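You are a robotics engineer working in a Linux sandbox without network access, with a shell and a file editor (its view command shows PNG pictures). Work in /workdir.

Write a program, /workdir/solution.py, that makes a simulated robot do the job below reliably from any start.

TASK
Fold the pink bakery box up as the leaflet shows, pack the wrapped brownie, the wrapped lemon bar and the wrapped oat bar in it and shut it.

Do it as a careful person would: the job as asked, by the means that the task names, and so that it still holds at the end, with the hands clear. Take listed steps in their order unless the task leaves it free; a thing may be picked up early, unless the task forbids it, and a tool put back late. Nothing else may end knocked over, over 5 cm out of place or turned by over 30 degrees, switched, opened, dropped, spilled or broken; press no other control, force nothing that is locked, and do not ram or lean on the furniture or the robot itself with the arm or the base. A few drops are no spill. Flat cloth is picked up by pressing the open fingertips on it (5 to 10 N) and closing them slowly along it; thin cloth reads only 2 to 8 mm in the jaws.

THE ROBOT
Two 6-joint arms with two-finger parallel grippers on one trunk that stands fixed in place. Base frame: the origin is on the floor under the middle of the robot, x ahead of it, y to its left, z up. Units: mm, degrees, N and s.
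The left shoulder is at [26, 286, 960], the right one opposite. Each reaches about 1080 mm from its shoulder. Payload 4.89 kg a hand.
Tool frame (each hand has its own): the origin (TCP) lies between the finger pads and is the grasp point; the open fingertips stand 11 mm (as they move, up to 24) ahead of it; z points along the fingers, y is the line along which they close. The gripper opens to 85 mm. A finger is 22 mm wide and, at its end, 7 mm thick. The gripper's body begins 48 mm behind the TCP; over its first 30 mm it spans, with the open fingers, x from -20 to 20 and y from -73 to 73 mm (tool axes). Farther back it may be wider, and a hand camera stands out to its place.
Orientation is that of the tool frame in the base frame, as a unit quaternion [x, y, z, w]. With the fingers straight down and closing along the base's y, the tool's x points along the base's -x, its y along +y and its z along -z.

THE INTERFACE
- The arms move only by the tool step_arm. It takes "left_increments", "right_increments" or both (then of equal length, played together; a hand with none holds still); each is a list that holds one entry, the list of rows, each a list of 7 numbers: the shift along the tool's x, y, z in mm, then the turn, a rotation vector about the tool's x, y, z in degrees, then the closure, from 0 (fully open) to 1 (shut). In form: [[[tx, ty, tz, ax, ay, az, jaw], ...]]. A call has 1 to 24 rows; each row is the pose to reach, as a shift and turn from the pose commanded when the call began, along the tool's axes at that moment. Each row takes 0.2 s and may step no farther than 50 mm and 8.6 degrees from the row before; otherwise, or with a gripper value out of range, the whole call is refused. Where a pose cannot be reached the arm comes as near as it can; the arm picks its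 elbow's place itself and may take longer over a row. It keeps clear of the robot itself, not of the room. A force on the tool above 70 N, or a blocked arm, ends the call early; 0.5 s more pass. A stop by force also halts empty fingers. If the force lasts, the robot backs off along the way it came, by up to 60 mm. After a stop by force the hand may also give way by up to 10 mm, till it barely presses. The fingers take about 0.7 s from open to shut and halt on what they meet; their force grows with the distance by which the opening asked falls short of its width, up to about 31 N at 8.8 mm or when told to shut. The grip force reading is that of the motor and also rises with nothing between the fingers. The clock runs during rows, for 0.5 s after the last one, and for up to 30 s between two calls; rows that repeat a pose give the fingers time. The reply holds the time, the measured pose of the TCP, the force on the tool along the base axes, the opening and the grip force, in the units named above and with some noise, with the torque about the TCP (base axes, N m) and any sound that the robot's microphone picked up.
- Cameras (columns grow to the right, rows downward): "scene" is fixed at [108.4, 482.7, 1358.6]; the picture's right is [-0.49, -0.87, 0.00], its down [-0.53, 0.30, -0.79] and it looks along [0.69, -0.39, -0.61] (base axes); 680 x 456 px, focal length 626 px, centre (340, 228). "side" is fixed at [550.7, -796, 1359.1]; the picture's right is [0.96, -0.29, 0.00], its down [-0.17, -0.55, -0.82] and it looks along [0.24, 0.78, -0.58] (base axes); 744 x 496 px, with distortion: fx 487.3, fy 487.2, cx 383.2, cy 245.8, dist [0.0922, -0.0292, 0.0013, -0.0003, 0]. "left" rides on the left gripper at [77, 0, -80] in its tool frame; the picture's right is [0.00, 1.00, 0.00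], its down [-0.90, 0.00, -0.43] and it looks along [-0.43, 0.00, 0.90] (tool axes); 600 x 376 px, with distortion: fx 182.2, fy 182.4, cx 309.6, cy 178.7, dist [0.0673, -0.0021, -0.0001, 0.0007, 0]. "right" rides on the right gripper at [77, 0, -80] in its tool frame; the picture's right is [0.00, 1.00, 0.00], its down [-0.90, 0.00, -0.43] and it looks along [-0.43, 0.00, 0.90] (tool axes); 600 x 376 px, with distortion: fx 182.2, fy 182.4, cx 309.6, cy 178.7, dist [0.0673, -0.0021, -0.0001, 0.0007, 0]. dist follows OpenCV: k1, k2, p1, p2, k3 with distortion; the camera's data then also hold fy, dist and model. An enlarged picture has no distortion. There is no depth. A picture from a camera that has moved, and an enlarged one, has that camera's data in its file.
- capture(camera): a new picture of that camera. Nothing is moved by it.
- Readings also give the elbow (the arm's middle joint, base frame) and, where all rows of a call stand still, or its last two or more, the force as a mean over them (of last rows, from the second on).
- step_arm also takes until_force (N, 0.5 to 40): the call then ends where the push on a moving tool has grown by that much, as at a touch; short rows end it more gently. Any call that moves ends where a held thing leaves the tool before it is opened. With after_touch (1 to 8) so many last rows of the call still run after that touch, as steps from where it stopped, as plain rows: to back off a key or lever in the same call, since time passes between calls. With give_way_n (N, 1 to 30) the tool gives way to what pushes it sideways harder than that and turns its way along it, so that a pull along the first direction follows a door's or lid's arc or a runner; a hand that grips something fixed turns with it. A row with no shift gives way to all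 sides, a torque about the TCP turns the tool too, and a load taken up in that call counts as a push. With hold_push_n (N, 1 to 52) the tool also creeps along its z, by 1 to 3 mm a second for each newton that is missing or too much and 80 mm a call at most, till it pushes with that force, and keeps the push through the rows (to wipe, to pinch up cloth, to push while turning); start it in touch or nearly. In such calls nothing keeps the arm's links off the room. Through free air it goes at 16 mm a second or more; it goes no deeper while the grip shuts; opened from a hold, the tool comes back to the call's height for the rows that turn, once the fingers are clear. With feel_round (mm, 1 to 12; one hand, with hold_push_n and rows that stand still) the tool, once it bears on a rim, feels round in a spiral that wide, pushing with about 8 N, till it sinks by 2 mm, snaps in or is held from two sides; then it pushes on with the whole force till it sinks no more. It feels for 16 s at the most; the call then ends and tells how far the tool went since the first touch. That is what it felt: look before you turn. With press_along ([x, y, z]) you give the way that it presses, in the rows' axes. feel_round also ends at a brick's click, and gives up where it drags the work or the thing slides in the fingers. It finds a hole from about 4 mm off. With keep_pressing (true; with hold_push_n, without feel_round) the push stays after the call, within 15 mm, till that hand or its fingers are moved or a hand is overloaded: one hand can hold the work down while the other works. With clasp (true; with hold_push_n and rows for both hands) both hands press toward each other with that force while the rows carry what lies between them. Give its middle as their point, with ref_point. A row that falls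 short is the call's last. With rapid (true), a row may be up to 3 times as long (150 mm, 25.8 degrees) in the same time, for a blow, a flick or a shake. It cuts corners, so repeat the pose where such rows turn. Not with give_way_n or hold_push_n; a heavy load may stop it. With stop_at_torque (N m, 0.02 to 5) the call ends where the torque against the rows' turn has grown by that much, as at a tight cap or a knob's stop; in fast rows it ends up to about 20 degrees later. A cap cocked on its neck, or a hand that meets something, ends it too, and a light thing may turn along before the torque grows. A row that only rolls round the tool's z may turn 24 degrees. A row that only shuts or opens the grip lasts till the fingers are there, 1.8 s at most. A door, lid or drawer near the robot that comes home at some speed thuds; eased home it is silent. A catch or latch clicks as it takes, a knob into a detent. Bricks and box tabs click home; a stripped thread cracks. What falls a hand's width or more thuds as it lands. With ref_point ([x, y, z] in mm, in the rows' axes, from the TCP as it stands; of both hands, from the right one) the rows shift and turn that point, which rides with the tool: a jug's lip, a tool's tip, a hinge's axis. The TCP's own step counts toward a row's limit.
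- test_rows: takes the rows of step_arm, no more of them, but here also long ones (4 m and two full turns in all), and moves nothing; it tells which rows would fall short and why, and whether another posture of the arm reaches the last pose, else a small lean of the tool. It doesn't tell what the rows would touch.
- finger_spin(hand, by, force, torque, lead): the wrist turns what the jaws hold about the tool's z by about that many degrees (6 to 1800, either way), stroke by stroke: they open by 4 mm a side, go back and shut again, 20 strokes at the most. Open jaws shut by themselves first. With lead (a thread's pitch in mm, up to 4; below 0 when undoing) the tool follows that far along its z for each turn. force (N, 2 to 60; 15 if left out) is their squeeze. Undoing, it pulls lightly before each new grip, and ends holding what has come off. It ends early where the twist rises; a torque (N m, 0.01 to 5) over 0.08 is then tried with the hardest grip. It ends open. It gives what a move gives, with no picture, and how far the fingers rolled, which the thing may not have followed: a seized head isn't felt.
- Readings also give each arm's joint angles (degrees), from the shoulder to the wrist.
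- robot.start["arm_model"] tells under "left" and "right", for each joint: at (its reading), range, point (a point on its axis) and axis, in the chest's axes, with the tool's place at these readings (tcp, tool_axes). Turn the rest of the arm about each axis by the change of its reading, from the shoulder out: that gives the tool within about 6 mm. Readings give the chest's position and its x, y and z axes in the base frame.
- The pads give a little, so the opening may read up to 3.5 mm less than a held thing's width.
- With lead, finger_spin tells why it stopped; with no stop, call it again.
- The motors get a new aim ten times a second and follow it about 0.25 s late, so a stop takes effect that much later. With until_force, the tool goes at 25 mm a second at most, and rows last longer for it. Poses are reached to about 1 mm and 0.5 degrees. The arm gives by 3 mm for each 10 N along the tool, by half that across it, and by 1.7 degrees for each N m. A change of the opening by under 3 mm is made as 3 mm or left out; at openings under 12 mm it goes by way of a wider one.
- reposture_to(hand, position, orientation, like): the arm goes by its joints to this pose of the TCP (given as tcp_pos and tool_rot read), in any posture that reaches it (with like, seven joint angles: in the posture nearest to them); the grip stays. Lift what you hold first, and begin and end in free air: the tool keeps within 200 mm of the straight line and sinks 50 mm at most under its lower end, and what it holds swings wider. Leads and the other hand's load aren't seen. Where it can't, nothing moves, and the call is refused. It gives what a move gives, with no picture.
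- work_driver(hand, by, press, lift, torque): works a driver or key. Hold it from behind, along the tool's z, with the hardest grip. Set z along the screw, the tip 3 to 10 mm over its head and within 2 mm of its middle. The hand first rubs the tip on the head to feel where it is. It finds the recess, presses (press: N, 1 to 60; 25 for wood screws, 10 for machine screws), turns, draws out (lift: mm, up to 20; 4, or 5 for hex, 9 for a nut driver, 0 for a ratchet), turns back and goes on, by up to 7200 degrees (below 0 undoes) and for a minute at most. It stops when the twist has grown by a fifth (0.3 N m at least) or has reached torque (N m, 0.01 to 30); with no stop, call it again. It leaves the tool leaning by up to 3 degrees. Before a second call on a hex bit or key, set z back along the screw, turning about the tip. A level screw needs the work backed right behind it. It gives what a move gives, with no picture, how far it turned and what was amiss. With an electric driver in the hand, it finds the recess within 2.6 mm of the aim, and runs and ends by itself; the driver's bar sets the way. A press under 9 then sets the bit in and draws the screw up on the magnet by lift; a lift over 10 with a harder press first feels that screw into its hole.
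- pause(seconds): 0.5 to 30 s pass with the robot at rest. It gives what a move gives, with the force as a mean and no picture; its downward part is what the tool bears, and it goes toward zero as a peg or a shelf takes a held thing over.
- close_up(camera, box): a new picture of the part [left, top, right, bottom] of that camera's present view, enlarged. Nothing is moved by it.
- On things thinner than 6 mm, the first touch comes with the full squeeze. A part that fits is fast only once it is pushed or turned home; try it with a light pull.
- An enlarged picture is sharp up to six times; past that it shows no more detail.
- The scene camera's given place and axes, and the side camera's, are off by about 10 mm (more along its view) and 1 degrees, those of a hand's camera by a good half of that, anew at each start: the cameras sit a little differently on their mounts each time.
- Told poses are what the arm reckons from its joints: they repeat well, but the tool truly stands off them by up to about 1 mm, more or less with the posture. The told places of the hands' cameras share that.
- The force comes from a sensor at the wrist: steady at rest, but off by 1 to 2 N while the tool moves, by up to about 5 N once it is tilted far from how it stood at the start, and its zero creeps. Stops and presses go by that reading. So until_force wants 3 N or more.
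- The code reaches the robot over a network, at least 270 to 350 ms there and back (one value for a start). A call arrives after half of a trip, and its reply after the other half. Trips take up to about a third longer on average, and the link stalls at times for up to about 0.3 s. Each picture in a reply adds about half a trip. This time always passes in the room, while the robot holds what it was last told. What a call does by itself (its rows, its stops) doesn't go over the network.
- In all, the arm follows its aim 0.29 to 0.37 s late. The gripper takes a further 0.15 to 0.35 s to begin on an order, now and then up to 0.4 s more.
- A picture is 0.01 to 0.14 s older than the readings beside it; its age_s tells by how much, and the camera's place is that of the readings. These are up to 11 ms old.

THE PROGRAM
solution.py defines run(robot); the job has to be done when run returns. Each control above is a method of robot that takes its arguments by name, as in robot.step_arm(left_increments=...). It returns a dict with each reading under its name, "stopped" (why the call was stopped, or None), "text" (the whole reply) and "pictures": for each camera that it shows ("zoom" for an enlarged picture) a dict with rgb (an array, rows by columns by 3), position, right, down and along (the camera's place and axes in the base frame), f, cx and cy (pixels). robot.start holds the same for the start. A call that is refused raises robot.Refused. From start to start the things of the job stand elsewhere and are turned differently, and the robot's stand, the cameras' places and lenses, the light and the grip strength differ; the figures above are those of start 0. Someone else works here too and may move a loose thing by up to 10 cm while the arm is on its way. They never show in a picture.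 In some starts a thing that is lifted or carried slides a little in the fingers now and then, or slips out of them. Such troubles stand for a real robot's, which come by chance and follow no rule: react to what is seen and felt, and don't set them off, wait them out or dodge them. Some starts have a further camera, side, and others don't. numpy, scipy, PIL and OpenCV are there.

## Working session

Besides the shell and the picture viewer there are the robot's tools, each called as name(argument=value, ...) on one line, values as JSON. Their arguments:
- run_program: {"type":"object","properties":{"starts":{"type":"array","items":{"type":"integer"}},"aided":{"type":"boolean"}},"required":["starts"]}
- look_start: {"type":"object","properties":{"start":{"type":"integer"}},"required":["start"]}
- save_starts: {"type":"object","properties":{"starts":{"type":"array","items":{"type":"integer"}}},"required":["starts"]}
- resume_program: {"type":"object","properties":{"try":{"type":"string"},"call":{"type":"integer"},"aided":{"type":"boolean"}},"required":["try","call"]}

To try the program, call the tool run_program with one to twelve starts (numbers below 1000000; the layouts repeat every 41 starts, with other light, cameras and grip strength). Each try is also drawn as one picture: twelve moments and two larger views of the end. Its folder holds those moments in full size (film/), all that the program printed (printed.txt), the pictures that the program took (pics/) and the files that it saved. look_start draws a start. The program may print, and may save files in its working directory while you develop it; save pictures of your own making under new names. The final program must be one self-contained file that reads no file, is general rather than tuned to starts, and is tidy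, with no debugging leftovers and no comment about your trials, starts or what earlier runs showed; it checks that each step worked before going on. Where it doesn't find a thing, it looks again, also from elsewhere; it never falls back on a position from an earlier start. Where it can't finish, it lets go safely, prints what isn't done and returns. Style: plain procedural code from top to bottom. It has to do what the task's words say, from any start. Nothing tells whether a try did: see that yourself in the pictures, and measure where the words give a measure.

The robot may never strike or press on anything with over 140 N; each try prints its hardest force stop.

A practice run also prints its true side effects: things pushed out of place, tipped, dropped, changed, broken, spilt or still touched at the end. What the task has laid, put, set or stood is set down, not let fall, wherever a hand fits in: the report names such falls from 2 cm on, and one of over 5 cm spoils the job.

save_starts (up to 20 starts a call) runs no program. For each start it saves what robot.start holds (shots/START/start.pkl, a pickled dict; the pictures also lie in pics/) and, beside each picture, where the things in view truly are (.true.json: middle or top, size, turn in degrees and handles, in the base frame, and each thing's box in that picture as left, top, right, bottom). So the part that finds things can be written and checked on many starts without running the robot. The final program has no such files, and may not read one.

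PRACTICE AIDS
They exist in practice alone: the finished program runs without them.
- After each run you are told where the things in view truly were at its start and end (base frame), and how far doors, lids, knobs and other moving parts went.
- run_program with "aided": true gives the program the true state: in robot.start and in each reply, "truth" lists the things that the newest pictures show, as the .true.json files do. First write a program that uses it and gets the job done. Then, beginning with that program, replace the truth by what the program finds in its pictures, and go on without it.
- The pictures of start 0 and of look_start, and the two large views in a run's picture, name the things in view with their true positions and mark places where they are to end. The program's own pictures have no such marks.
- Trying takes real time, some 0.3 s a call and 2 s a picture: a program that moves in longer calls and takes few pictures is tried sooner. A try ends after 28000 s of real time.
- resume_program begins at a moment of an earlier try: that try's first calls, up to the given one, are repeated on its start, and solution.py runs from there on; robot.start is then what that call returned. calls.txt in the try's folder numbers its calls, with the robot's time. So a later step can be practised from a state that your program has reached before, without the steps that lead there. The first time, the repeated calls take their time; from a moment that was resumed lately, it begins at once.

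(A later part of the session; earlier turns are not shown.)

```bash
cd /workdir; cat src/c_move.py src/e_fold.py
```

```text
# ---------------------------------------------------------------- moving
# A pose is (place of the TCP, the tool's axes, opening); None keeps what is commanded.

def other(hand):
    return HANDS[hand == 'left']


def own(hand):
    """The direction, in box axes, of the end of the blank at which this hand works."""
    return -V if hand == state['front'] else V


def shoulder(hand):
    """Where the arm's first axis meets the plane of the table."""
    point = vec(*state['robot'].start['arm_model'][hand]['point'][0])
    return vec(*(point + state['robot'].start['chest position'])[:2], TABLE)


def within_reach(hand, point, reach):
    """A point of the table, drawn toward the shoulder if it lies farther off than this."""
    out = point - shoulder(hand)
    return shoulder(hand) + unit(out) * min(reach, np.linalg.norm(out))


def lean(toward, degrees):
    """The direction of fingers that point down from a wrist that leans `toward`."""
    return -Z * np.cos(np.radians(degrees)) - unit(toward) * np.sin(np.radians(degrees))


def tip_length(gap):
    """How far the fingertips stand ahead of the TCP."""
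    return np.sqrt(57.1 ** 2 - (gap / 2 - 5.5) ** 2) - 32.2


def world_pose(tip, pointing, camera_side, gap):
    x = unit(camera_side - pointing * (camera_side @ pointing))
    axes = np.column_stack([x, np.cross(pointing, x), pointing])
    return tip - pointing * tip_length(gap), axes, gap


def pose(tip, pointing, camera_side, gap, pad=None):
    """A pose in box axes.  `tip` lies between the fingertips, or on the one that faces `pad`."""
    axes = box_frame()[1]
    place, tool, _ = world_pose(to_world(tip), axes @ pointing, axes @ camera_side, gap)
    if pad is not None:
        place = place + tool[:, 1] * np.sign(tool[:, 1] @ axes @ pad) * gap / 2
    return place, tool, gap


def shifted(start, shift):
    return start[0] + shift, start[1], start[2]


def measured(hand):
    readings = state['readings']
    return (vec(*readings[hand + '_tcp_pos']),
            Rotation.from_quat(readings[hand + '_tool_rot']).as_matrix(), state[hand][2])


def tip_of(hand):
    place, tool, gap = measured(hand)
    return to_box(place + tool[:, 2] * tip_length(gap))


def force_on(hand):
    return vec(*state['readings'][hand + '_contact_force']) @ box_frame()[1]


def gap_of(hand):
    return state['readings'][hand + '_finger_gap']


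def squeeze_of(hand):
    return state['readings'][hand + '_grasp_force']


def twist(start, end):
    return Rotation.from_matrix(start[1].T @ end[1]).as_rotvec(degrees=True)


def spaced(paths, mm, deg):
    """Cut the hands' paths into equally many rows of at most `mm` and `deg`."""
    rows = {hand: [state[hand]] for hand in paths}
    for i in range(max(map(len, paths.values()))):
        legs = {}
        for hand, path in paths.items():
            start, end = rows[hand][-1], path[min(i, len(path) - 1)]
            legs[hand] = start, [a if b is None else b for a, b in zip(start, end)]
        count = max(max(np.linalg.norm(b[0] - a[0]) / mm, np.linalg.norm(twist(a, b)) / deg)
                    for a, b in legs.values())
        count = max(1, int(np.ceil(count - 1e-6)))
        for hand, (a, b) in legs.items():
            for share in np.arange(1, count + 1) / count:
                part = Rotation.from_rotvec(twist(a, b) * share, degrees=True).as_matrix()
                rows[hand].append((a[0] + (b[0] - a[0]) * share, a[1] @ part, b[2]))
    return {hand: poses[1:] for hand, poses in rows.items()}


def note(reply):
    state['readings'].update(reply)
    state['clicks'] += reply['text'].count('click')
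    return reply


def follow_commands():
    """A stop resets both arms' commands; where the force does not explain an offset, adopt it."""
    for hand in set(HANDS) - state['pressing']:
        place = measured(hand)[0]
        if np.linalg.norm(place - state[hand][0]) > 2.2 + 0.5 * np.linalg.norm(force_on(hand)):
            state[hand] = place, *state[hand][1:]


def move(paths, mm=40, deg=8, **options):
    """Play the hands' paths together.  True if a touch that was asked for ended them."""
    while all(paths.values()):
        rows = spaced(paths, mm, deg)
        call = {hand: poses[:24] for hand, poses in rows.items()}
        increments = {
            hand + '_increments': [[[*((p[0] - state[hand][0]) @ state[hand][1]).tolist(),
                                     *twist(state[hand], p).tolist(),
                                     float(np.clip(1 - p[2] / 85, 0, 1))] for p in poses]]
            for hand, poses in call.items()}
        reply = note(state['robot'].step_arm(**increments, **options))
        for hand, poses in call.items():
            state[hand] = poses[-1]
            if reply['stopped'] or 'hold_push_n' in options:
                state[hand] = measured(hand)
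        if 'out of reach' in reply['text'] or 'approached' in reply['text']:
            raise Missed('a pose is out of reach')
        follow_commands()
        if not reply['stopped']:
            paths = {hand: poses[24:] for hand, poses in rows.items()}
        elif 'as was asked' in reply['text']:
            return True
        elif 'left the tool' in reply['text']:
            # Fingers that leave the card, or set a bar down, also count as having lost a load.
            left = [sum(np.linalg.norm(call[h][i][0] - state[h][0])
                        + np.linalg.norm(twist(state[h], call[h][i])) for h in call)
                    for i in range(min(map(len, call.values())))]
            paths = {hand: poses[np.argmin(left):] for hand, poses in rows.items()}
        else:
            raise Missed(f"a move was stopped ({reply['stopped']})")
    return False


def pause(seconds):
    note(state['robot'].pause(seconds=seconds))


def press(paths, force, **options):
    """Play paths while the hands push straight down with this force."""
    state['pressing'].update(paths)
    down = -Z @ state[next(iter(paths))][1]
    move(paths, hold_push_n=force, press_along=down.tolist(), **options)


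def release(hands):
    """Lift the hands that were pressing, and learn where their commands now stand."""
    hands = [hand for hand in hands if hand in state['pressing']]
    if hands:
        move({hand: [shifted(state[hand], 45 * Z)] for hand in hands})
        state.update({hand: measured(hand) for hand in hands})
        state['pressing'].difference_update(hands)


def camera_bearing(tool):
    """Where the hand's camera stands round the wrist; 0 is toward the robot."""
    return np.degrees(np.arctan2(-tool[1, 0], -tool[0, 0]))


def travel(goals, height=None, **pace):
    """Go up, across and down.  The cameras turn by way of the robot's side, as the wrists must."""
    release(goals)
    height = height or max(TABLE + 110, np.vstack(box_rims())[:, 2].max() + 55)
    paths = {}
    for hand, goal in goals.items():
        up, over = (shifted(p, Z * max(0, height - p[0][2])) for p in (state[hand], goal))
        a, b = camera_bearing(up[1]), camera_bearing(over[1])
        halfway = up[1] @ Rotation.from_rotvec(twist(up, over) / 2, degrees=True).as_matrix()
        if abs(a - b) > 100:
            halfway = turn(Z, (a + b) / 2) @ world_pose(Z, -Z, -X, 0)[1]
        paths[hand] = [up, ((up[0] + over[0]) / 2, halfway, goal[2]), over, goal]
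    move(paths, **pace)
    if any(np.linalg.norm(state[hand][0] - goal[0]) > 1 for hand, goal in goals.items()):
        move({hand: [goal] for hand, goal in goals.items()})


def aside(hand, distance):
    """A pose above the hand's own end of the work, out of the other one's way."""
    side = 1 if hand == 'left' else -1
    return world_pose(vec(660, known['y'] + side * distance, TABLE + 210), -Z, side * Y, 45)


def pin(hand, u, v, z=3, tilt=30, force=35):
    """Hold the card down with open fingertips until this hand is next moved."""
    at = lambda above: pose((u, v, z + above), lean(own(hand), tilt), own(hand), 45)
    raised = max(0, v - 86.6) * np.tan(np.radians(np.clip(known['back wall'], 0, 50)))
    travel({hand: at(17 + raised)})
    move({hand: [at(5)]}, mm=8)
    press({hand: [STILL] * 6}, force, keep_pressing=True)
    if abs(tip_of(hand)[2] - z - 4) > 7:
        raise Missed('the holding hand did not come down on the card')


def hold_down(hand, u, v, **how):
    """Move the other hand out of the way, then pin the card."""
    travel({other(hand): aside(other(hand), max(120, 190 - v * own(hand)[1]))})
    pin(hand, u, v, **how)


# ---------------------------------------------------------------- folding

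def arc(hinge, out, radius, angle):
    """A point on the outer face of a panel that is raised by this angle."""
    cos, sin, _ = bearing(angle)
    return hinge + (out * cos + Z * sin) * radius + (out * sin - Z * cos) * 1.5


def behind(hinge, out, length, angle, overlap=10):
    """Where a fingertip must be for its pad to push a raised panel on."""
    if angle < 84:
        tip = arc(hinge, out, length, angle) + lean(out, 6) * overlap
    else:
        tip = arc(hinge, out, length - overlap, angle)
    return np.maximum(tip, (-np.inf, -np.inf, 2.5))


def pad_pose(tip, out, camera_side, gap=45):
    """The outer finger's tip at this point, its pad facing the crease."""
    return pose(tip, lean(out, 6), camera_side, gap, -out)


def pry(hand, hinge, out, length, camera_side, load=6, end=50):
    """Feel for a flat panel's edge, press a pad on it and lift it, so that it stays ajar."""
    at = lambda tip: pad_pose(tip, out, camera_side)
    edge = hinge + out * length - 1.5 * Z
    travel({hand: at(edge + 8 * out + 8 * Z)})
    move({hand: [at(edge + 8 * out - 4.5 * Z)]}, mm=1.5, until_force=3.5)
    table = tip_of(hand)[2]
    if table > 4.2:
        raise Missed('a finger came down on the card')
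    for sink in (2.9, 3.6, 4.3, 5):
        floor = (table - sink) * Z
        move({hand: [at(edge + 8 * out + floor)]}, mm=6)
        if move({hand: [at(edge - 9 * out + floor)]}, mm=1.2, until_force=7):
            felt = hinge + (table - 2.4) * Z + out * ((tip_of(hand) - edge) @ out + 22.5)
            path = [at(arc(felt, out, length - load, a)) for a in np.arange(0, end + 1, 2.5)]
            move({hand: path[:1] * 3}, mm=2.5)
            if force_on(hand) @ out > 5.5 and tip_of(hand)[2] < table + 1.3:
                move({hand: path + [at(arc(felt, out, length + 10, end))]}, mm=2.5)
                return
        move({hand: [at(edge + 8 * out + floor + 3 * Z), at(edge + 8 * out + 6 * Z)]}, mm=8)
    raise Missed("the card's edge was not felt")


def push_up(hand, name, camera_side, end):
    """Get a pad behind a panel and push it to this angle.  Gives the pad's pose for any angle."""
    hinge, out = PANELS[name]['crease'], PANELS[name]['out']
    length = ((PANELS[name]['rim'] - hinge) @ out).max()

    def at(angle, away=0, gap=None):
        return pad_pose(behind(hinge, out, length, angle) + out * away, out, camera_side,
                        gap or np.interp(angle, (60, 110), (45, 25)))

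    if known[name] < 13:
        pry(hand, hinge, out, length, camera_side)
        move({hand: [shifted(at(18, 16), 45 * Z)]}, mm=20)
    else:
        travel({hand: shifted(at(18, 16), 45 * Z)})
    move({hand: [at(18, 16), at(18, 10)]}, mm=15)
    angles = [*np.arange(20, end - 10, 5), *np.arange(end - 10, end + 1, 2)]
    move({hand: [at(angle) for angle in angles]}, mm=12)
    return at


def overfold(hand, name, camera_side, end, seconds):
    """Push a panel well past upright and hold it, so that it springs back to about upright."""
    at = push_up(hand, name, camera_side, end)
    known[name] = 82
    pause(seconds)
    clear = at(85, 20, 50)
    move({hand: [at(angle) for angle in np.arange(end, 85, -12)]
          + [clear, shifted(clear, 55 * Z)]}, mm=20)


def fold_sides():
    for side, s in SIDES.items():
        if known[f'{side} side'] < 72:
            hold_down(state['back'], -20 * s, 30)
            overfold(state['front'], f'{side} side', -V, 154, 10)


def twist_ear(hand, name):
    """Take an ear between the fingers like a fork and twist it in about its crease."""
    hinge, out = PANELS[name]['crease'] + 31.5 * Z, PANELS[name]['out']
    s = np.sign(hinge[0])

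    def at(angle, gap, shift=0):
        cos, sin, _ = bearing(angle)
        along = out * cos - s * U * sin
        return pose(hinge + 45 * along + shift, -Z, s * along, gap)

    travel({hand: at(0, 45, 9 * s * U)})
    move({hand: [at(0, 7, 9 * s * U)] * 4 + [at(a, 7) for a in np.linspace(0, 150, 21)]}, mm=7)
    pause(4)
    move({hand: [at(a, 7) for a in np.linspace(150, 90, 9)] + [at(90, 0)] * 4})
    if gap_of(hand) < 1.2:
        raise Missed(f'the {name} was not between the fingers')
    known[name] = 87
    move({hand: [at(90, 24)] * 4 + [at(90, 24, 70 * Z)]}, mm=20)


def fold_ears():
    for end, holder, v in (('front', state['back'], 45), ('back', state['front'], -115)):
        ears = [f'{side} {end} ear' for side in SIDES if not known[f'{side} {end} ear']]
        if ears:
            hold_down(holder, 0, v)
        for name in ears:
            twist_ear(other(holder), name)


def raise_front_wall(hand):
    """Lift the front's three panels together, to break their creases."""
    hinge = PANELS['front wall']['crease']
    if known['front wall'] + known['wall top'] < 13:
        pry(hand, vec(0, -142, 1.5), -V, 54, -U, load=4, end=55)
    else:
        travel({hand: pad_pose(vec(0, -210, 75), -V, -U)})
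    at = lambda angle, away=0: pad_pose(
        np.maximum(arc(hinge, -V, 105, angle) + lean(-V, 6) * 16 - away * V, (-999, -999, 3)),
        -V, -U)
    move({hand: [shifted(at(10, 16), 70 * Z), at(10, 16)]}, mm=20)
    move({hand: [at(angle) for angle in np.arange(10, 96, 5)]})
    move({hand: [at(angle) for angle in np.arange(90, 34, -8)]
          + [at(35, 15), shifted(at(35, 15), 70 * Z)]}, mm=20)


def roll_front_wall(hand):
    """Stand the wall up with the inner finger's back, then roll the inner wall over and down."""
    hinge = PANELS['front wall']['crease']
    at = lambda tip, gap: pose(tip, -Z, -U, gap, -V)
    path = [arc(hinge, -V, 109.4, angle) - 14 * Z - 9 * V for angle in np.arange(35, 91, 5)]
    travel({hand: at(path[0] - 8 * V, 56)}, TABLE + 130)
    path = [at(tip, 56) for tip in path]
    for angle in np.arange(5, 181, 5):
        (cos, sin, _), (half_cos, half_sin, _) = bearing(angle), bearing(angle / 2)
        v = -86.6 + 6.7 * half_sin + 38 * sin - 1.5 * cos - 6 * max(0, cos)
        z = 54.5 + 6.7 * half_cos + 38 * cos + 1.5 * sin
        gap = v + 89 + np.interp(angle, (90, 125), (12, 0)) if angle > 90 else 56
        path.append(at(vec(0, v, z), gap))
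    move({hand: path})


def flatten_front_wall(hand):
    """Pinch the rolled wall flat; draw the inner wall up while its tabs catch on the floor."""
    at = lambda z, gap: pose((0, -83.3, z), -Z, -U, gap)
    for _ in range(7):
        move({hand: [at(19, 0)] * 6}, mm=5)
        if gap_of(hand) < 10.8:
            return
        if gap_of(hand) > 30:
            break
        move({hand: [at(29, 0)] * 3}, mm=2)
        move({hand: [at(29, gap_of(hand) + 4)] * 3 + [at(19, gap_of(hand) + 4)]}, mm=3)
    raise Missed('the inner wall did not come flat')


def lock_front_wall(front, back):
    """Keep the wall pinched and press its top down, till its two tabs click into the base."""
    astride = lambda gap, z=18: pose((-35, -83.3, z), lean(-U, 25), -U, gap)
    on_top = lambda z: pose((48, -82, z), lean(V, 10), V, 0)
    move({front: [(None, None, 15)] * 4 + [astride(15)]}, mm=5, deg=4)
    travel({back: on_top(70)})
    for force in (42, 48, 48, 48):
        move({front: [astride(0)] * 7})
        if not move({back: [on_top(48)]}, mm=2, until_force=5):
            raise Missed('the front wall is not up')
        press({back: [STILL] * 10}, force, keep_pressing=True)
        move({front: [astride(0, 11)] * 3}, mm=1.5)
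        move({front: [astride(17, 14)] * 7})
        release([back])
        if state['clicks'] >= 2:
            break
        move({front: [astride(15)] * 4, back: [on_top(70)]})
    move({front: [astride(28)] * 3 + [shifted(astride(28), -70 * astride(28)[1][:, 2])]}, mm=20)


def fold_front():
    front, back = state['front'], state['back']
    hold_down(back, 0, 20)
    if known['front wall'] < 75:
        raise_front_wall(front)
        roll_front_wall(front)
    else:
        travel({front: pose((0, -78, 70), -Z, -U, 45)})
        move({front: [pose((0, -78, 19), -Z, -U, 45)]}, mm=5)
    flatten_front_wall(front)
    known.update(dict.fromkeys(('front wall', 'wall top', 'inner wall'), 90))
    lock_front_wall(front, back)
    known.update(dict.fromkeys(('near side', 'far side'), 89))


def on_flap(lift, angle, gap, away=0, inward=0):
    """The fingers round the flap, with the lid lifted and the flap folded by these angles."""
    hinge, flap = PANELS['back wall']['crease'], PANELS['flap']['crease']
    folded = turn(U, lift + angle)
    tip = hinge + turn(U, lift) @ (flap - hinge) + folded @ (0, 22 + away, inward)
    return pose(tip, -folded @ V, -U, gap)


def take_flap(pushed, angle):
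    """Push the flap up and pinch it at this angle; the other hand then holds the base down."""
    front, back = state['front'], state['back']
    hold_down(front, 0, 185)
    push_up(back, 'flap', -U, pushed)
    move({back: [on_flap(0, angle, gap, inward=gap / 2 - 3)
                 for gap in np.linspace(state[back][2], 8, 5)] + [on_flap(0, angle, 0)] * 5}, mm=5)
    known['flap'] = 0.55 * pushed
    if gap_of(back) < 1.2:
        raise Missed('the flap was not between the fingers')
    pin(front, 0, 0)


def stand_back_wall():
    """Stand the back wall up with the lid, then lay both back to get at the lid's flaps."""
    back = state['back']
    take_flap(55, 55)
    path = [on_flap(lift, 55 - lift / 2, 0) for lift in np.arange(1, 89, 3)]
    move({back: path})
    state['stood'] = gap_of(back) > 1.2
    move({back: path[::-1]})
    pause(6)
    move({back: [on_flap(4, 45, 0), on_flap(8, 38, 0)] + [on_flap(8, 38, 30)] * 4
          + [on_flap(8, 38, 30, 50)]}, mm=20)
    known['back wall'] = 10


def fold_wings():
    wings = [f'{side} wing' for side in SIDES if known[f'{side} wing'] < 75]
    hold_down(state['front'], 0, 185)
    for name in wings:
        overfold(state['back'], name, V, 164, 8)


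def fold_flap():
    """Fold the flap, then lift the lid by it.  The flap stays springy, to hold the lid shut."""
    back = state['back']
    take_flap(105, 90)
    with suppress(Missed):  # the last few degrees may lie too near the other arm
        move({back: [on_flap(lift, 90 - 0.6 * lift, 0) for lift in np.arange(3, 79, 3)]})
    pause(2)
    move({back: [on_flap(lift, min(50, 90 - 0.6 * lift), 0) for lift in np.arange(74, 29, -4)]
          + [on_flap(30, 50, 60)] * 5 + [on_flap(30, 50, 60, 50)]}, mm=20)
    known['back wall'] = 25
```

```bash
cd /workdir; cat src/d_bars.py src/f_pack.py src/y_run.py
```

```text
# ---------------------------------------------------------------- finding the things

def survey(attempt=0):
    """A picture of each half of the table; later attempts are taken from other places."""
    x, y = ((590, 330), (620, 430), (560, 230))[attempt % 3]
    travel({hand: world_pose(vec(x, side * y, TABLE + 370), lean(-X, 22), -X, 85)
            for hand, side in zip(HANDS, (1, -1))})
    return [capture(hand) for hand in HANDS]


def find_blank():
    """Find the flat blank and give the hands their roles."""
    for attempt in range(3):
        pics = survey(attempt)
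        search_box(pics, range(-180, 180, 3))
        fits = []
        for heading in known['heading'] + vec(0, 180):
            known.update(dict.fromkeys(mount('left') + mount('right'), 0.0))
            search_box(pics, heading + np.arange(-6, 7, 2))
            fits.append((fit_box(pics, PLACE + mount('left') + mount('right')), dict(known)))
        agreement, values = max(fits, key=lambda fit: fit[0])
        known.update(values)
        if agreement > 0.5:
            state['mirror'] = 1 if bearing(known['heading'])[1] > 0 else -1
            state['back'], state['front'] = HANDS[::state['mirror']]
            if calibrate(pics):
                return pics
    raise Stuck('the flat box was not found')


def in_box(bar):
    return np.abs(to_box(vec(*bar[:2], TABLE))).max() < 100


def find_loose_bars(count, pics=None):
    """Find this many bars on the table, looking from elsewhere while some are missing."""
    bars = []
    for attempt in range(3):
        pics = pics if pics and not attempt else survey(attempt)
        for pic, side in zip(pics, (1, -1)):
            for bar in find_bars(pic, (820, side * 340), 300, 350):
                if not in_box(bar) and all(np.linalg.norm((bar - b)[:2]) > 35 for b in bars):
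                    bars.append(bar)
        if len(bars) >= count:
            state['bars'], state['survey'] = bars, pics
            return
    raise Stuck(f'only {len(bars)} of {count} bars were found on the table')


def view(hand, v, angle, height):
    """A pose within reach from which the hand's camera looks down on the box."""
    side = turn(Z, angle) @ -X
    spot = np.clip(to_world((0, v, 0)) - 20 * side, (600, -300, 0), (760, 300, TABLE))
    return world_pose(within_reach(hand, spot, 830) + height * Z, -Z, side, 85)


def look(creases=()):
    """Find the box again and measure these creases."""
    front, back = state['front'], state['back']
    before, fits = dict(known), []
    for v, height in ((50, 250), (0, 340), (120, 300)):
        travel({front: view(front, v, 0, height), back: aside(back, 470)})
        pic = capture(front)
        search_box([pic], known['heading'] + np.arange(-36, 37, 3))
        fit_box([pic], PLACE)
        for name in creases:
            search_crease(pic, name)
        fits.append((fit_box([pic], PLACE + list(creases)), dict(known), pic))
        known.update(before)
        if fits[-1][0] > 0.65:
            break
    agreement, values, pic = max(fits, key=lambda fit: fit[0])
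    if agreement < 0.5:
        raise Stuck('the box was not recognised')
    known.update(values)
    return pic


def calibrate(pics):
    """Learn the cameras' mounts from more pictures of the flat blank, with the wrists turned."""
    for hand in HANDS:
        for v, angle in ((150, -75), (50, 0), (-30, 75)):
            travel({hand: view(hand, v, angle * state['mirror'], 250),
                    other(hand): aside(other(hand), 520)})
            pics = pics + [capture(hand)]
    for _ in range(2):
        agreement = fit_box(pics, PLACE + mount('left') + mount('right'))
    return agreement > 0.7


# ---------------------------------------------------------------- handling the bars

def hand_for(bar):
    return HANDS[int(bar[1] < 0)]


def bar_grip(bar, tilt=0, gap=64, above=0):
    """The hand round a bar's middle, leaning along the bar toward its own shoulder."""
    along = bearing(bar[2])
    inward = along * np.sign(along @ (shoulder(hand_for(bar)) - vec(*bar[:2], TABLE)))
    tip = vec(*bar[:2], TABLE + 5 + 11 * np.sin(np.radians(tilt)) + above)
    return world_pose(tip, lean(inward, tilt), -along * np.sign(along[0]), 40)[:2] + (gap,)


def needed_tilt(bar):
    """The least lean at which the arm reaches a bar."""
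    def stretch(tilt):
        place, tool, _ = bar_grip(bar, tilt)
        return np.linalg.norm((place - 220 * tool[:, 2] - shoulder(hand_for(bar)))[:2])

    tilts = (0, 10, 20, 30)
    return next((tilt for tilt in tilts if stretch(tilt) < 905), min(tilts, key=stretch))


def hover_over(bar, hand):
    """Come down over a bar in two stages, looking at each whether it still lies there."""
    above, been_low = 115, False
    for _ in range(6):
        travel({hand: bar_grip(bar, needed_tilt(bar), 85, above)},
               TABLE + 60 if above < 100 else None)
        pic = capture(hand)
        seen = [b for b in find_bars(pic, bar, 130, 130) if not in_box(b)
                and all(np.linalg.norm((b - o)[:2]) > 30 for o in state['bars'] if o is not bar)]
        if not seen and above > 100:
            break
        nearest = min(seen, key=lambda b: np.linalg.norm((b - bar)[:2]), default=bar)
        leeway = 5 if been_low and above > 100 else above / 5
        agrees = seen and (np.abs(wrap(nearest - bar, vec(1e4, 1e4, 180))) < leeway).all()
        bar[:] = nearest
        been_low |= above < 100
        if agrees and been_low:
            return pic
        above = 40 if agrees else 115
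    raise Missed('a bar was not where it had been seen')


def holds_bar(hand):
    """Is a bar's white band seen between the pads?"""
    pic, (place, tool, _) = capture(hand), measured(hand)
    along = unit(tool[:, 0] * (1, 1, 0))
    top = place + tool[:, 2] * tip_length(40) + (13 - 11 * abs(tool[2, 0])) * Z
    x, y = np.meshgrid(np.arange(-9, 4), np.arange(-13, 14))
    patch = project(pic, top + x[..., None] * along + y[..., None] * tool[:, 1])
    colour = np.median(sample(pic['smooth'], patch), axis=(0, 1))
    red, green, blue = np.log((colour + 8) / (pic['wood'] + 8))
    return green > 0.05 and blue - red > 0.28 and sample(pic['pink'], patch).mean() < 0


def is_brownie(pic, bar):
    """Are the bar's ends much darker than the white band round its middle?"""
    along, across = np.meshgrid(np.arange(-40, 41, 2), np.arange(-12, 13, 2))
    top = (vec(*bar[:2], TABLE + 18) + along[..., None] * bearing(bar[2])
           + across[..., None] * bearing(bar[2] + 90))
    red = sample(pic['smooth'], project(pic, top))[..., 0]
    return np.median(red[abs(along) > 22]) < 0.65 * np.median(red[abs(along) < 9])


def grip_lightly(hand, widest, wanted):
    """Close a little farther each time, till the squeeze will do: a hard grip dents a bar."""
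    for opening in np.arange(widest, 34, -0.45):
        move({hand: [(None, None, opening + 4.5)] * 3})
        move({hand: [(None, None, opening)] * 4})
        squeezes = [squeeze_of(hand)]
        while len(squeezes) < 5 and abs(np.mean(squeezes) - wanted) < 1 / len(squeezes) ** 0.5:
            pause(0.5)
            squeezes.append(squeeze_of(hand))
        if np.mean(squeezes) > wanted:
            return


def pick_up(bar):
    """Grip a bar no harder than it needs.  Gives the hand and its pose at the grip."""
    hand = hand_for(bar)
    travel({other(hand): aside(other(hand), 330)})
    for _ in range(3):
        widest, wanted = (37.3, 1.15) if is_brownie(hover_over(bar, hand), bar) else (39.3, 0.9)
        at = lambda gap, above=0: bar_grip(bar, needed_tilt(bar), gap, above)
        move({hand: [at(66, 40), at(66, 22)]}, mm=12)
        if move({hand: [at(66, 2)]}, mm=3, until_force=3.5):
            raise Missed('a finger came down on something')
        move({hand: [at(48)] * 3})
        grip_lightly(hand, widest, wanted + 0.3 * np.clip(state['slips'] - 1, 0, 3))
        state['carrying'], grip = hand, at(state[hand][2])
        move({hand: [shifted(grip, 42 * Z)] * 2}, mm=7)
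        if holds_bar(hand):
            return hand, grip
        state['slips'] += 1
        set_down(hand, grip, 60)
    raise Missed('a bar was not picked up')


def set_down(hand, goal, opening):
    """Lower the held bar until it rests, let go and lift the hand."""
    move({hand: [goal]}, mm=3, until_force=3.5)
    move({hand: [(None, None, opening)] * 4})
    state['carrying'] = None
    move({hand: [shifted(state[hand], 75 * Z)]}, mm=25)


def carry(hand, goal, by_way_of=()):
    """Bring the held bar to above its place, just over the walls, and check that it is there."""
    height = goal[0][2] + 70
    way = [(vec(*spot[:2], height), *goal[1:]) for spot in (*by_way_of, goal[0])]
    travel({hand: way[0]}, height, mm=25, deg=6)
    move({hand: way + [shifted(goal, 42 * Z)] * 3}, mm=20)
    if not holds_bar(hand) and squeeze_of(hand) < 0.9:
        state['carrying'], state['slips'] = None, state['slips'] + 1
        raise Missed('a bar slipped out of the fingers')
    state['slips'] = 0


# ---------------------------------------------------------------- making room

def work_place():
    """Where the box must lie for both arms to reach every panel."""
    return vec(state['depth'], -105 * state['mirror'], 90 * state['mirror'])


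def way_to_work_place(count):
    change = work_place() - box_place()
    return box_place() + np.outer(np.linspace(0, 1, count), (*change[:2], wrap(change[2])))


def in_the_way(bar):
    """Would the sliding blank, or the fingers that fold it, touch a bar that lies here?"""
    corners = bar_corners(bar)
    points = np.vstack([np.linspace(corners[i - 1], corners[i], 6) for i in range(4)])
    for place, margin in zip(way_to_work_place(9), (-99, 10, 15, 20, 20, 20, 20, 20, 38)):
        u, v, _ = to_box(points, place).T
        for half_width, start, end in ((145, -144, 295), (93, -199, 347)):
            if ((abs(u) < half_width + margin) & (v > start - margin) & (v < end + margin)).any():
                return True
    return False


def free_spot(bar):
    """The nearest bare wood within easy reach where a bar is out of the way."""
    hand, step = hand_for(bar), 5
    plane = grid((780, np.sign(bar[1]) * 420), 280, 330, step, 0)
    pic = state['survey'][HANDS.index(hand)]
    pixels = project(pic, plane)
    shade = np.log((sample(pic['smooth'], pixels) + 8) / (pic['wood'] + 8))
    table = (sample(pic['pink'], pixels) != 0) & (shade[..., 2] - shade[..., 0] < 0.42)
    table |= np.linalg.norm(plane[..., :2] - bar[:2], axis=2) < 62
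    table = cv2.morphologyEx(table.astype(np.uint8), cv2.MORPH_CLOSE, np.ones((5, 5)))
    room = cv2.distanceTransform(np.pad(table, 1), cv2.DIST_L2, 5)[1:-1, 1:-1] * step
    spots = plane[(room > 75) & (np.linalg.norm(plane - shoulder(hand), axis=2) < 880)][:, :2]
    for spot in spots[np.argsort(np.linalg.norm(spots - bar[:2], axis=1))]:
        spot = vec(*spot, bar[2])
        apart = all(np.linalg.norm((spot - b)[:2]) > 125 for b in state['bars'] if b is not bar)
        if apart and not any(in_the_way(spot + (0, dy, 0)) for dy in (-12, 12)):
            return spot
    raise Stuck('there is no free spot for a bar')


def shift_bar(bar):
    """Put a bar on a free spot."""
    hand, grip = pick_up(bar)
    spot = free_spot(bar)
    goal = shifted(grip, (spot - bar) * (1, 1, 0))
    carry(hand, goal)
    set_down(hand, goal, 60)
    bar[:] = spot


def clear_bars():
    for _ in range(8):
        blocking = [bar for bar in state['bars'] if in_the_way(bar) or needed_tilt(bar)]
        if not blocking:
            return
        try:
            shift_bar(max(blocking, key=lambda bar: abs(bar[1])))
        except Missed as reason:
            let_go(reason)
            find_loose_bars(len(state['bars']))
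    raise Stuck('the bars could not be moved out of the way')


def slide_box():
    """Press on both ends of the card and slide it to the work place."""
    starts = {}
    ends = {state['front']: 0 if known['wall top'] else -140,
            state['back']: 240 if known['flap'] else 290}
    for hand, v in ends.items():
        spot = to_world((0, v, 9))
        inward = shoulder(hand) - spot * (1, 1, 0) - TABLE * Z
        tilt = np.interp(np.linalg.norm(inward), (880, 980), (12, 28))
        starts[hand] = world_pose(spot, lean(inward, tilt), inward, 50)
    travel({hand: shifted(start, 14 * Z) for hand, start in starts.items()})
    move({hand: [start] for hand, start in starts.items()}, mm=6)
    press({hand: [STILL] * 5 for hand in starts}, 15)
    way = way_to_work_place(6)
    paths = {hand: [(to_world(to_box(state[hand][0]), place),
                     turn(Z, place[2] - known['heading']) @ state[hand][1], None) for place in way]
             for hand in starts}
    for path in paths.values():  # the card trails the fingers by some 12 mm
        last = path[-1][0] - path[-2][0]
        path.append(shifted(path[-1], last * min(8, 12 / (np.linalg.norm(last) + 1e-6))))
    press(paths, 15, mm=8, deg=2.5)
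    known.update(zip(PLACE, way[-1]))


def arrange(slack):
    """Clear the bars away and bring the box to the work place, within this share of its leeway."""
    for attempt in range(8):
        clear_bars()
        off = np.abs(wrap(box_place() - work_place(), vec(1e4, 1e4, 360))) / (35, 40, 8)
        if off.max() < (slack if attempt < 3 else 1):
            return
        try:
            slide_box()
        except Missed as reason:
            let_go(reason)
        look()
    raise Stuck('the box could not be slid within reach of both arms')


def let_go(reason):
    """After a miss: set down what is carried, open the hands and lift them."""
    print(f'{reason}.')
    carrier, state['carrying'] = state['carrying'], None
    state['pressing'].clear()
    if carrier:
        with suppress(Missed):
            move({carrier: [shifted(state[carrier], Z * (TABLE + 26 - state[carrier][0][2]))]},
                 mm=3, until_force=3.5)
    for hand in HANDS:
        state[hand] = place, tool, gap = measured(hand)
        rise = Z * np.clip(TABLE + 220 - place[2], 0, 70)
        with suppress(Missed):
            move({hand: [(None, None, max(gap, 46))] * 4 + [(place + rise, tool, None)]}, mm=20)
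        state[hand] = measured(hand)


# ---------------------------------------------------------------- packing and shutting

def floor_cover():
    """Look into the box: how many bars' worth of its floor is covered in each of the LANES."""
    pic = look(['back wall'])
    u, v = np.meshgrid(LANES, np.arange(-76, 81, 2))
    points = to_world(np.dstack([u, v, np.full(u.shape, 20)]))
    return (sample(pic['pink'], project(pic, points)) < 0).sum(0) / 1000


def pack_bar(u):
    """Carry a bar round the lid and the front, over the far side, and lay it down at this u."""
    bar = min(state['bars'], key=lambda bar: np.linalg.norm(bar[:2] - box_place()[:2]))
    hand, grip = pick_up(bar)
    state['bars'] = [b for b in state['bars'] if b is not bar]
    travel({other(hand): aside(other(hand), 470)})
    v = to_box(grip[0])[1]
    way = [within_reach(hand, to_world((160, np.clip(v, *span), 0)), 880)
           for span in ((-170, 390), (-50, 80))]
    goal = pose((u, 0, 8), -Z, own(hand), 40)[:2] + (grip[2],)
    carry(hand, goal, way)
    set_down(hand, goal, 45)


def spread_bars():
    """Open the fingers between the two packed bars, to make room for the third."""
    at = lambda z, gap: pose((0, 0, z), -Z, -V, gap)
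    hand = state['front']
    travel({hand: at(32, 0)})
    if move({hand: [at(9, 0)]}, mm=3, until_force=3.5):
        raise Missed('there is no gap between the packed bars')
    move({hand: [at(9, gap) for gap in np.linspace(7, 44, 9)] + [at(9, 44)] * 3
          + [at(9, 36)] * 3 + [at(80, 36)]}, mm=25)


def nudge_box(shift):
    """Take the box by its front wall and slide it a little."""
    hand = state['front']
    at = lambda z, gap: pose((0, -83.3, z), -Z, -U, gap)
    travel({state['back']: aside(state['back'], 470), hand: at(70, 34)})
    if move({hand: [at(36, 34)]}, mm=4, until_force=5):
        raise Missed('a finger came down on the front wall')
    move({hand: [at(36, 0)] * 6 + [shifted(at(36, 0), box_frame()[1] @ shift)] * 2}, mm=8)
    move({hand: [(None, None, 34)] * 4 + [shifted(state[hand], 60 * Z)[:2] + (34,)]}, mm=20)
    known['x'], known['y'], _ = to_world(shift)
    look(['back wall'])


def find_fallen_bar(count):
    """Find the bars on the table again, and move the box away from one that lies against it."""
    try:
        find_loose_bars(count)
    except Stuck:
        nudge_box(-50 * U)
        find_loose_bars(count)
    for bar in state['bars']:
        spot = to_box(vec(*bar[:2], TABLE))
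        gap = np.clip(spot, (-93, -88, 0), (93, 300, 0)) - spot
        if 0 < np.linalg.norm(gap) < 58:
            nudge_box(unit(gap) * (70 - np.linalg.norm(gap)))


def pack():
    cover, loose = np.zeros(len(LANES)), 3
    for _ in range(8):
        before = cover.sum()
        in_lane = lambda u: cover[np.abs(LANES - u) <= (21 if u else 7)].sum()
        u = min((-33, 33, 0), key=lambda u: max(0.05, in_lane(u)))
        try:
            if u == 0 and in_lane(0) < 0.05:
                spread_bars()
            pack_bar(u)
        except Missed as reason:
            let_go(reason)
        cover = floor_cover()
        if cover.sum() < before + 0.3:
            find_fallen_bar(loose)
        elif (loose := loose - 1) == 0:
            return
    raise Stuck('a bar could not be laid in the box')


def shut_lid():
    """The back hand brings the lid up and over; the front hand guides the flap in."""
    front, back = state['front'], state['back']
    hinge, top = PANELS['back wall']['crease'], vec(0, 86.6, 54.5)

    def push(hinge, radius, angle, clearance, tilt, gap):
        tip = arc(hinge, V, radius, angle) + arc(0, V, 0, angle) / 1.5 * clearance
        return pose(tip, lean(V, tilt), -U, gap, V)

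    def raising(angle):
        return push(hinge, np.interp(angle, (45, 90), (193, 135)), angle, 5, 45, 0)

    def closing(angle):
        v = arc(top, V, 80, 90 + angle)[1]
        room = min(1, (88.3 + np.interp(angle, (45, 62), (8, 0)) - v) / 85)
        return push(top, 80, 90 + angle, np.interp(angle, (0, 45), (4, -0.5)),
                    min(45, np.degrees(np.arccos(room))), 85)

    guiding = lean(-V, 12)
    guide = lambda tip: pose(tip, guiding, -V, 0)
    flap = top + turn(U, 90 + 65) @ (163.1 * V)
    sweep = [guide(arc(flap, V, 44.3, 155 + angle) + 14 * guiding - 11 * turn(U, 12) @ V)
             for angle in np.arange(40, 101, 5)]

    hold_down(front, 0, -87, z=51, tilt=40, force=25)
    start = max(6, known['back wall'] - 10)
    travel({back: pose(arc(hinge, V, 250, start), lean(V, 45), -U, 0)})
    move({back: [raising(angle) for angle in np.arange(start, 90, 6)] + [raising(90)]
          + [closing(0)] * 3 + [closing(angle) for angle in np.arange(5, 56, 5)]}, mm=15)
    known.update({'back wall': 90, 'lid': 50})
    release([front])
    waiting = shifted(sweep[0], -25 * box_frame()[1] @ V)
    move({front: [shifted(state[front], -40 * box_frame()[1] @ V), waiting]})
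    move({back: [closing(angle) for angle in np.arange(58, 71, 3)]})
    move({front: sweep + [guide((0, -84, 62)), guide((0, -84, 55.5))]}, mm=6)
    move({back: [closing(angle) for angle in np.arange(71, 83.1, 1.5)]})
    move({front: [guide((0, -92, 66)), guide((0, -110, 90))]}, mm=10)
    move({back: [closing(angle) for angle in np.arange(84, 93.1, 1.5)]})
    known.update({'lid': 90, 'flap': 90})
    on_lid = lambda z: pose((0, -52, z), lean(-V, 20), -V, 0)
    move({front: [on_lid(90), on_lid(72)]}, mm=15)
    move({front: [on_lid(55)]}, mm=2)
    pause(10)
    move({hand: [shifted(state[hand], 6 * Z)] for hand in HANDS}, mm=2)
    move({hand: [shifted(state[hand], 70 * Z)] for hand in HANDS}, mm=20)


# ---------------------------------------------------------------- the job

def begin(robot):
    state.update(robot=robot, readings=dict(robot.start), mirror=1, clicks=0, slips=0,
                 carrying=None, pressing=set(), stood=False, depth=700)
    known.update(dict.fromkeys([*PANELS, *mount('left'), *mount('right')], 0.0))
    known.update(zip(PLACE, work_place()))
    for hand in HANDS:
        state[hand] = None, None, gap_of(hand)
        state[hand] = measured(hand)


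def fold(step, creases, done):
    """Repeat a step until a look at the named creases shows that it is done."""
    for attempt in range(5):
        if attempt and any(known[name] < 13 for name in creases if name.startswith('near')):
            # The prying finger may have caught on the table's own edge: move away from that.
            state['depth'] = 715 if known['x'] < 703 else 690
            arrange(0.25)
        elif not known['lid'] and known['flap'] < 35:
            arrange(1)
        try:
            step()
        except Missed as reason:
            let_go(reason)
        look(creases)
        if done():
            return
    raise Stuck('five tries failed')


def stand(least, *names):
    return lambda: all(known[name] >= least for name in names)


def find_things():
    find_loose_bars(3, find_blank())
    arrange(0.5)


def run(robot):
    sides, wings = ['near side', 'far side'], ['near wing', 'far wing']
    ears = [name for name in PANELS if name.endswith('ear')]
    steps = [
        ('find the things and make room', find_things),
        ('fold the sides', fold, fold_sides, sides, stand(72, *sides)),
        ('fold the ears', fold, fold_ears, [], stand(60, *ears)),
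        ('lock the front wall', fold, fold_front, ['front wall'],
         lambda: state['clicks'] >= 2 and known['front wall'] >= 80),
        ('stand the back wall up', fold, stand_back_wall, ['back wall', 'flap'],
         lambda: state['stood']),
        ('fold the wings', fold, fold_wings, ['back wall', *wings], stand(75, *wings)),
        ('fold the flap', fold, fold_flap, ['back wall', 'flap'],
         lambda: known['back wall'] >= 12 and known['flap'] >= 35),
        ('pack the bars', pack),
        ('shut the lid', fold, shut_lid, ['lid'], stand(84, 'lid')),
    ]
    begin(robot)
    for index, (_, action, *arguments) in enumerate(steps):
        try:
            action(*arguments)
        except (Stuck, Missed, robot.Refused) as reason:
            let_go(reason)
            print('Not done:', ', '.join(step[0] for step in steps[index:]))
            return
    print('The box is folded, packed and shut.')
```

```bash
cd /workdir; cat /tmp/lidmap.py; cat /tmp/near.py; cat /tmp/prystat.py; cat mk.sh; cat ed.py; sed -n 1,101p src/z_hook.py
```

```text
import sys,glob,pickle,re,numpy as np
ns={}
exec(''.join(open(f).read() for f in sorted(glob.glob('/workdir/src/[a-y]_*.py'))),ns)
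globals().update({k:v for k,v in ns.items() if not k.startswith('__')})
for lg in sorted(glob.glob('runs/04[37]_*/log.txt')):
  for l in open(lg):
    m=re.match(r"fit#\[(\d+)\].*\{'lid': (\d+)",l)
    if not m: continue
    f=lg[:-7]+'c%02d.pkl'%int(m[1])
    p,hand,k,mir,tr,wh=pickle.load(open(f,'rb')); known.clear(); known.update(k); state['mirror']=mir
    pic=classify(p,hand); known['lid']=90
    search_box([pic], known['heading'] + np.arange(-36, 37, 3)); fit_box([pic], PLACE)
    search_crease(pic,'lid'); s=known['lid']
    known['lid']=90; shut=cv2.dilate(filled(box_outlines(pic), pic['pink'].shape),np.ones((5,5)))
    o=[]
    for a in (70,78):
        known['lid']=a; ex=(filled(box_outlines(pic), pic['pink'].shape)>shut); o.append('%d:%.2f'%(ex.sum(),(pic['pink'][ex]>0).mean()))
    print(f[5:-4],m[2],'search',s,*o)
import re,sys
for s in sys.argv[1:]:
    print('==',s); on=False
    for l in open(f'runs/{s}/log.txt'):
        if l.startswith('=== fold_sides'): on=True; print('--'); continue
        if l.startswith('=== fold_ears'): break
        m=re.match(r'\[\d+ \d+s (pry|push_up)\] [LR]\[(-[\d.]+),',l)
        if on and m:
            l=re.sub(r'stopped in row (\d+) \(\w+ hand\): touch[^A-Z]*',r'T\1 ',l.strip()); l=re.sub(r'^\[\d+ \d+s ','',l); l=re.sub(r' e=\[[^]]*\]','',l); print(' ',l[:90])
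import re,sys,glob,numpy as np
rows=[]
for f in sorted(glob.glob('runs/04[0-9]_*/log.txt')+glob.glob('runs/03[5-9]_*/log.txt')):
    L=[l for l in open(f)]; stage=''; i=0
    P=re.compile(r'\[\d+ \d+s (\w+)\] ([LR])\[([-\d.]+),([-\d.]+),([-\d.]+)\].*?F=\[([-\d.]+),([-\d.]+),([-\d.]+)\] g=([\d.]+)/([\d.]+)')
    R=[(P.match(l),l) for l in L]
    for i,(m,l) in enumerate(R):
        if l.startswith('==='): stage=l.split()[1]
        if m and m[1]=='pry' and float(m[5])>30:
            a,b=R[i-1][0],R[i-2][0]
            if not(a and b): continue
            u,v=float(a[3]),float(a[4])
            k=0 if abs(u)>60 else 1
            name={'fold_sides':'side','fold_wings':'wing'}.get(stage,stage)+('' if k else ' near' if u<0 else ' far')
            ang=re.findall(r'\b(?:[LR]S|[LR]LW|LF|IW|WT|FW)=(-?\d+)',l+R[i+1][1]+R[i+2][1]+R[i+3][1])
            ok=any(int(x)>10 for x in ang)
            j=i-2
            while R[j-1][0] and R[j-1][0][1]=='pry' and float(R[j-1][0][5])<30: j-=1
            rows.append((name,ok,abs(float(a[6+k])),float(a[8]),abs(float(a[3+k])-float(b[3+k])),float(R[j][0][5]),float(b[3+k]),float(a[9]),(i-j)//4,f[5:-8]))
import collections
for n in sorted({r[0] for r in rows}):
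    rr=[r for r in rows if r[0]==n]; g=np.array([r[2:8] for r in rr if r[1]])
    print(n,len(rr),'ok F',np.percentile(g[:,0],[0,10,50,100]).round(1),'adv',np.percentile(g[:,2],[0,50,90,100]).round(1),'multi',sum(r[8]>1 for r in rr))
    for r in rr:
        if not r[1] or r[2]<10: print('   ','ok ' if r[1] else 'BAD','F=%.1f Fz=%.1f adv=%.1f table=%.1f felt=%.1f g=%.1f n=%d %s'%r[2:])
#!/bin/bash
# mk.sh dev : main + hook + dev/r.py ; mk.sh hook : main + hook ; mk.sh : main only
cd /workdir
case "$1" in
dev) cat src/[a-y]_*.py src/z_hook.py dev/r.py > solution.py;;
hook) cat src/[a-y]_*.py src/z_hook.py > solution.py;;
*) cat src/[a-y]_*.py > solution.py;;
esac
python3 -m py_compile solution.py
def sub(f,a,b):
    f='/workdir/src/'+{'a':'a_head','b':'b_see','c':'c_move','d':'d_bars','e':'e_fold','f':'f_pack','y':'y_run','z':'z_hook'}[f]+'.py'
    s=open(f).read(); assert s.count(a)==1,(f,a,s.count(a)); open(f,'w').write(s.replace(a,b))
def fun(f,name,new):
    """replace a top-level function"""
    import re
    f='/workdir/src/'+{'a':'a_head','b':'b_see','c':'c_move','d':'d_bars','e':'e_fold','f':'f_pack','y':'y_run','z':'z_hook'}[f]+'.py'
    s=open(f).read(); i=s.index(f'\ndef {name}(')+1; j=s.index('\n\n\n',i)
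    open(f,'w').write(s[:i]+new.strip('\n')+s[j:] if new else s[:i]+s[j+3:])


# ================================================================ DEV HOOK
from PIL import Image
import pickle
TR={}; TOLD={}
import builtins
def log(*a):
    with open('log.txt','a') as f: builtins.print(*a,file=f)
def print(*a):
    log('>>>',*a); builtins.print(*a)
def _truth(r):
    for t in r.get('truth') or []: TR[t['name'].replace('pink bakery box ','')]=dict(t,t=r.get('time'))
def _angles():
    o={k:t['now'] for k,t in TR.items() if 'now' in t and abs(t['now']-TOLD.get(k,0))>1.2}
    TOLD.update(o)
    return ' '.join(''.join(w[0] for w in k.split()).upper()+f'={v:.0f}' for k,v in o.items())
def _extra(r):
    s=' | '.join(l for l in r['text'].split('\n') if not l.startswith(('time','left_','right_','chest','left joints','right joints')))
    return s.replace('the force on the tool changed by as much as was asked','touch').replace('the held thing left the tool; the commanded pose is now the measured one','LEFT')[:state.get('w',60)]
import sys
def _where():
    f=sys._getframe(2); n=[]
    while f and len(n)<4: n.append(f.f_code.co_name); f=f.f_back
    return [x for x in n if x not in ('move','_move','press','<genexpr>')][:2]
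_note,_move,_capture,_fit,_pause=note,move,capture,fit_box,pause
def note(r):
    _truth(r); state['last']=r; return _note(r)
def _rep(hs,w,goal=None):
    r=state['last']; s=f"[{state['robot']._n} {r['time']:.0f}s {w[0]}]"
    for h in hs:
        s+=f" {h[0].upper()}{np.round(tip_of(h),1).tolist()}".replace(', ',',')
        if goal and goal[h][-1][0] is not None:
            e=measured(h)[0]-goal[h][-1][0]
            if np.abs(e).max()>2: s+=f" e={np.round(e@box_frame()[1]).astype(int).tolist()}".replace(', ',',')
        s+=f" F={np.round(force_on(h),1).tolist()} g={gap_of(h)}/{r.get(h+'_grasp_force')}".replace(', ',',')
    log(s,_extra(r),_angles())
def move(paths,*a,**k):
    w=_where()
    try: return _move(paths,*a,**k)
    finally:
        if 'last' in state and (w[0] not in ('travel','release','hold_down') or state['last']['stopped'] and 'left the' not in state['last']['text'] or 'reach' in state['last']['text'] or 'hold_push_n' in k): _rep(paths,w,paths)
def pause(s):
    _pause(s); _rep(HANDS,['pause'])
NP=[0]
def capture(hand):
    r=state['robot'].capture(camera=hand); _truth(r); NP[0]+=1
    p=r['pictures'][hand]; pickle.dump((p,hand,dict(known),state['mirror'],r.get('truth'),_where()),open(f'c{NP[0]:02d}.pkl','wb'))
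    return dict(classify(p,hand),n=NP[0])
def true_place():
    b=TR.get('pink bakery box')
    if not b: return None
    c=vec(*b['centre']); a=known['heading']+wrap(b['yaw']+90-known['heading'],180)
    return vec(c[0],c[1],a)
def fit_box(pics,names):
    q=_fit(pics,names); t=true_place()
    cr={n:round(known[n]) for n in names if n in PANELS}
    log(f"fit#{[p['n'] for p in pics]} q={q:.2f} {np.round(box_place(),1).tolist()} err={None if t is None else np.round(box_place()-t,1).tolist()}",cr or '',np.round([known[n] for n in names if ' shift ' in n or ' turn ' in n],1).tolist() or '',_angles())
    p=pics[-1]; im=cv2.resize(p['rgb'],None,fx=2,fy=2,interpolation=cv2.INTER_CUBIC)
    for o in box_outlines(p): cv2.polylines(im,[np.round((o*2+.5)*8).astype(np.int32)],True,(0,255,0),1,cv2.LINE_AA,3)
    Image.fromarray(im).save(f"f{p['n']:02d}.jpg",quality=85)
    return q
_find=find_bars
def find_bars(pic,*a):
    bars=_find(pic,*a); T=[np.r_[t['centre'][:2],t['yaw']] for n,t in TR.items() if n.startswith('wrapped')]
    o=''
    for b in bars:
        o+=f' {np.round(b).astype(int).tolist()}'
        if T:
            e=min(T,key=lambda t:np.hypot(*(t-b)[:2])); o+=f"e({b[0]-e[0]:.0f},{b[1]-e[1]:.0f},{wrap(b[2]-e[2],180):.0f})"
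    log(f"bars#{pic['n']}",o); return bars
def snap(name,at=(0,0,30),size=400,cam='side'):
    rb=state['robot']; c=state.setdefault('cams',{}).get(cam) or rb.start.get('pictures',{}).get(cam)
    if c is None: c=rb.capture(camera=cam)['pictures'][cam]
    state['cams'][cam]=c
    d=to_world(at)-c['position']; z=d@c['along']
    u=c['cx']+c['f']*(d@c['right'])/z; v=c['cy']+c['f']*(d@c['down'])/z; w=size/2*c['f']/z
    H,W=c['rgb'].shape[:2]
    try: r=rb.close_up(camera=cam,box=[int(max(0,u-w)),int(max(0,v-w*.67)),int(min(W,u+w)),int(min(H,v+w*.67))])
    except Exception as e: log('snap',e); return
    _truth(r); NP[0]+=1; Image.fromarray(r['pictures']['zoom']['rgb']).save(f"s{NP[0]:02d}_{name}.png"); log('snap',name,_angles())
def true_bars():
    log('true bars',{n.split()[1]:(np.round(to_box(t['centre'])).tolist(),round(wrap(t['yaw']-known['heading'],180)),t.get('tilt')) for n,t in TR.items() if n.startswith('wrapped')})
_sc=search_crease
def search_crease(pic,name):
    _sc(pic,name)
    if _where()[0]=='stand_back_wall': log('crease',name,known[name])
def _wrapstage(name):
    f=globals()[name]
    def g(*a,**k):
        log(f"=== {name} at call {state['robot']._n} t={state['readings']['time']:.0f}")
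        pickle.dump((dict(known),{k:v for k,v in state.items() if k not in('robot','survey','last','readings','cams')}),open(f"st{state['robot']._n}.pkl",'wb'))
        try: return f(*a,**k)
        finally:
            try: snap(name,(0,60,30),560,'side' if 'side' in state['robot'].start.get('pictures',{}) else 'scene')
            except Exception as e: log('snap failed',e)
    globals()[name]=g
for _n in 'fold_sides fold_ears fold_front stand_back_wall fold_wings fold_flap pack shut_lid'.split(): _wrapstage(_n)
_holds=holds_bar
def holds_bar(*a):
    r=_holds(*a); log('holds',r); true_bars(); return r
```

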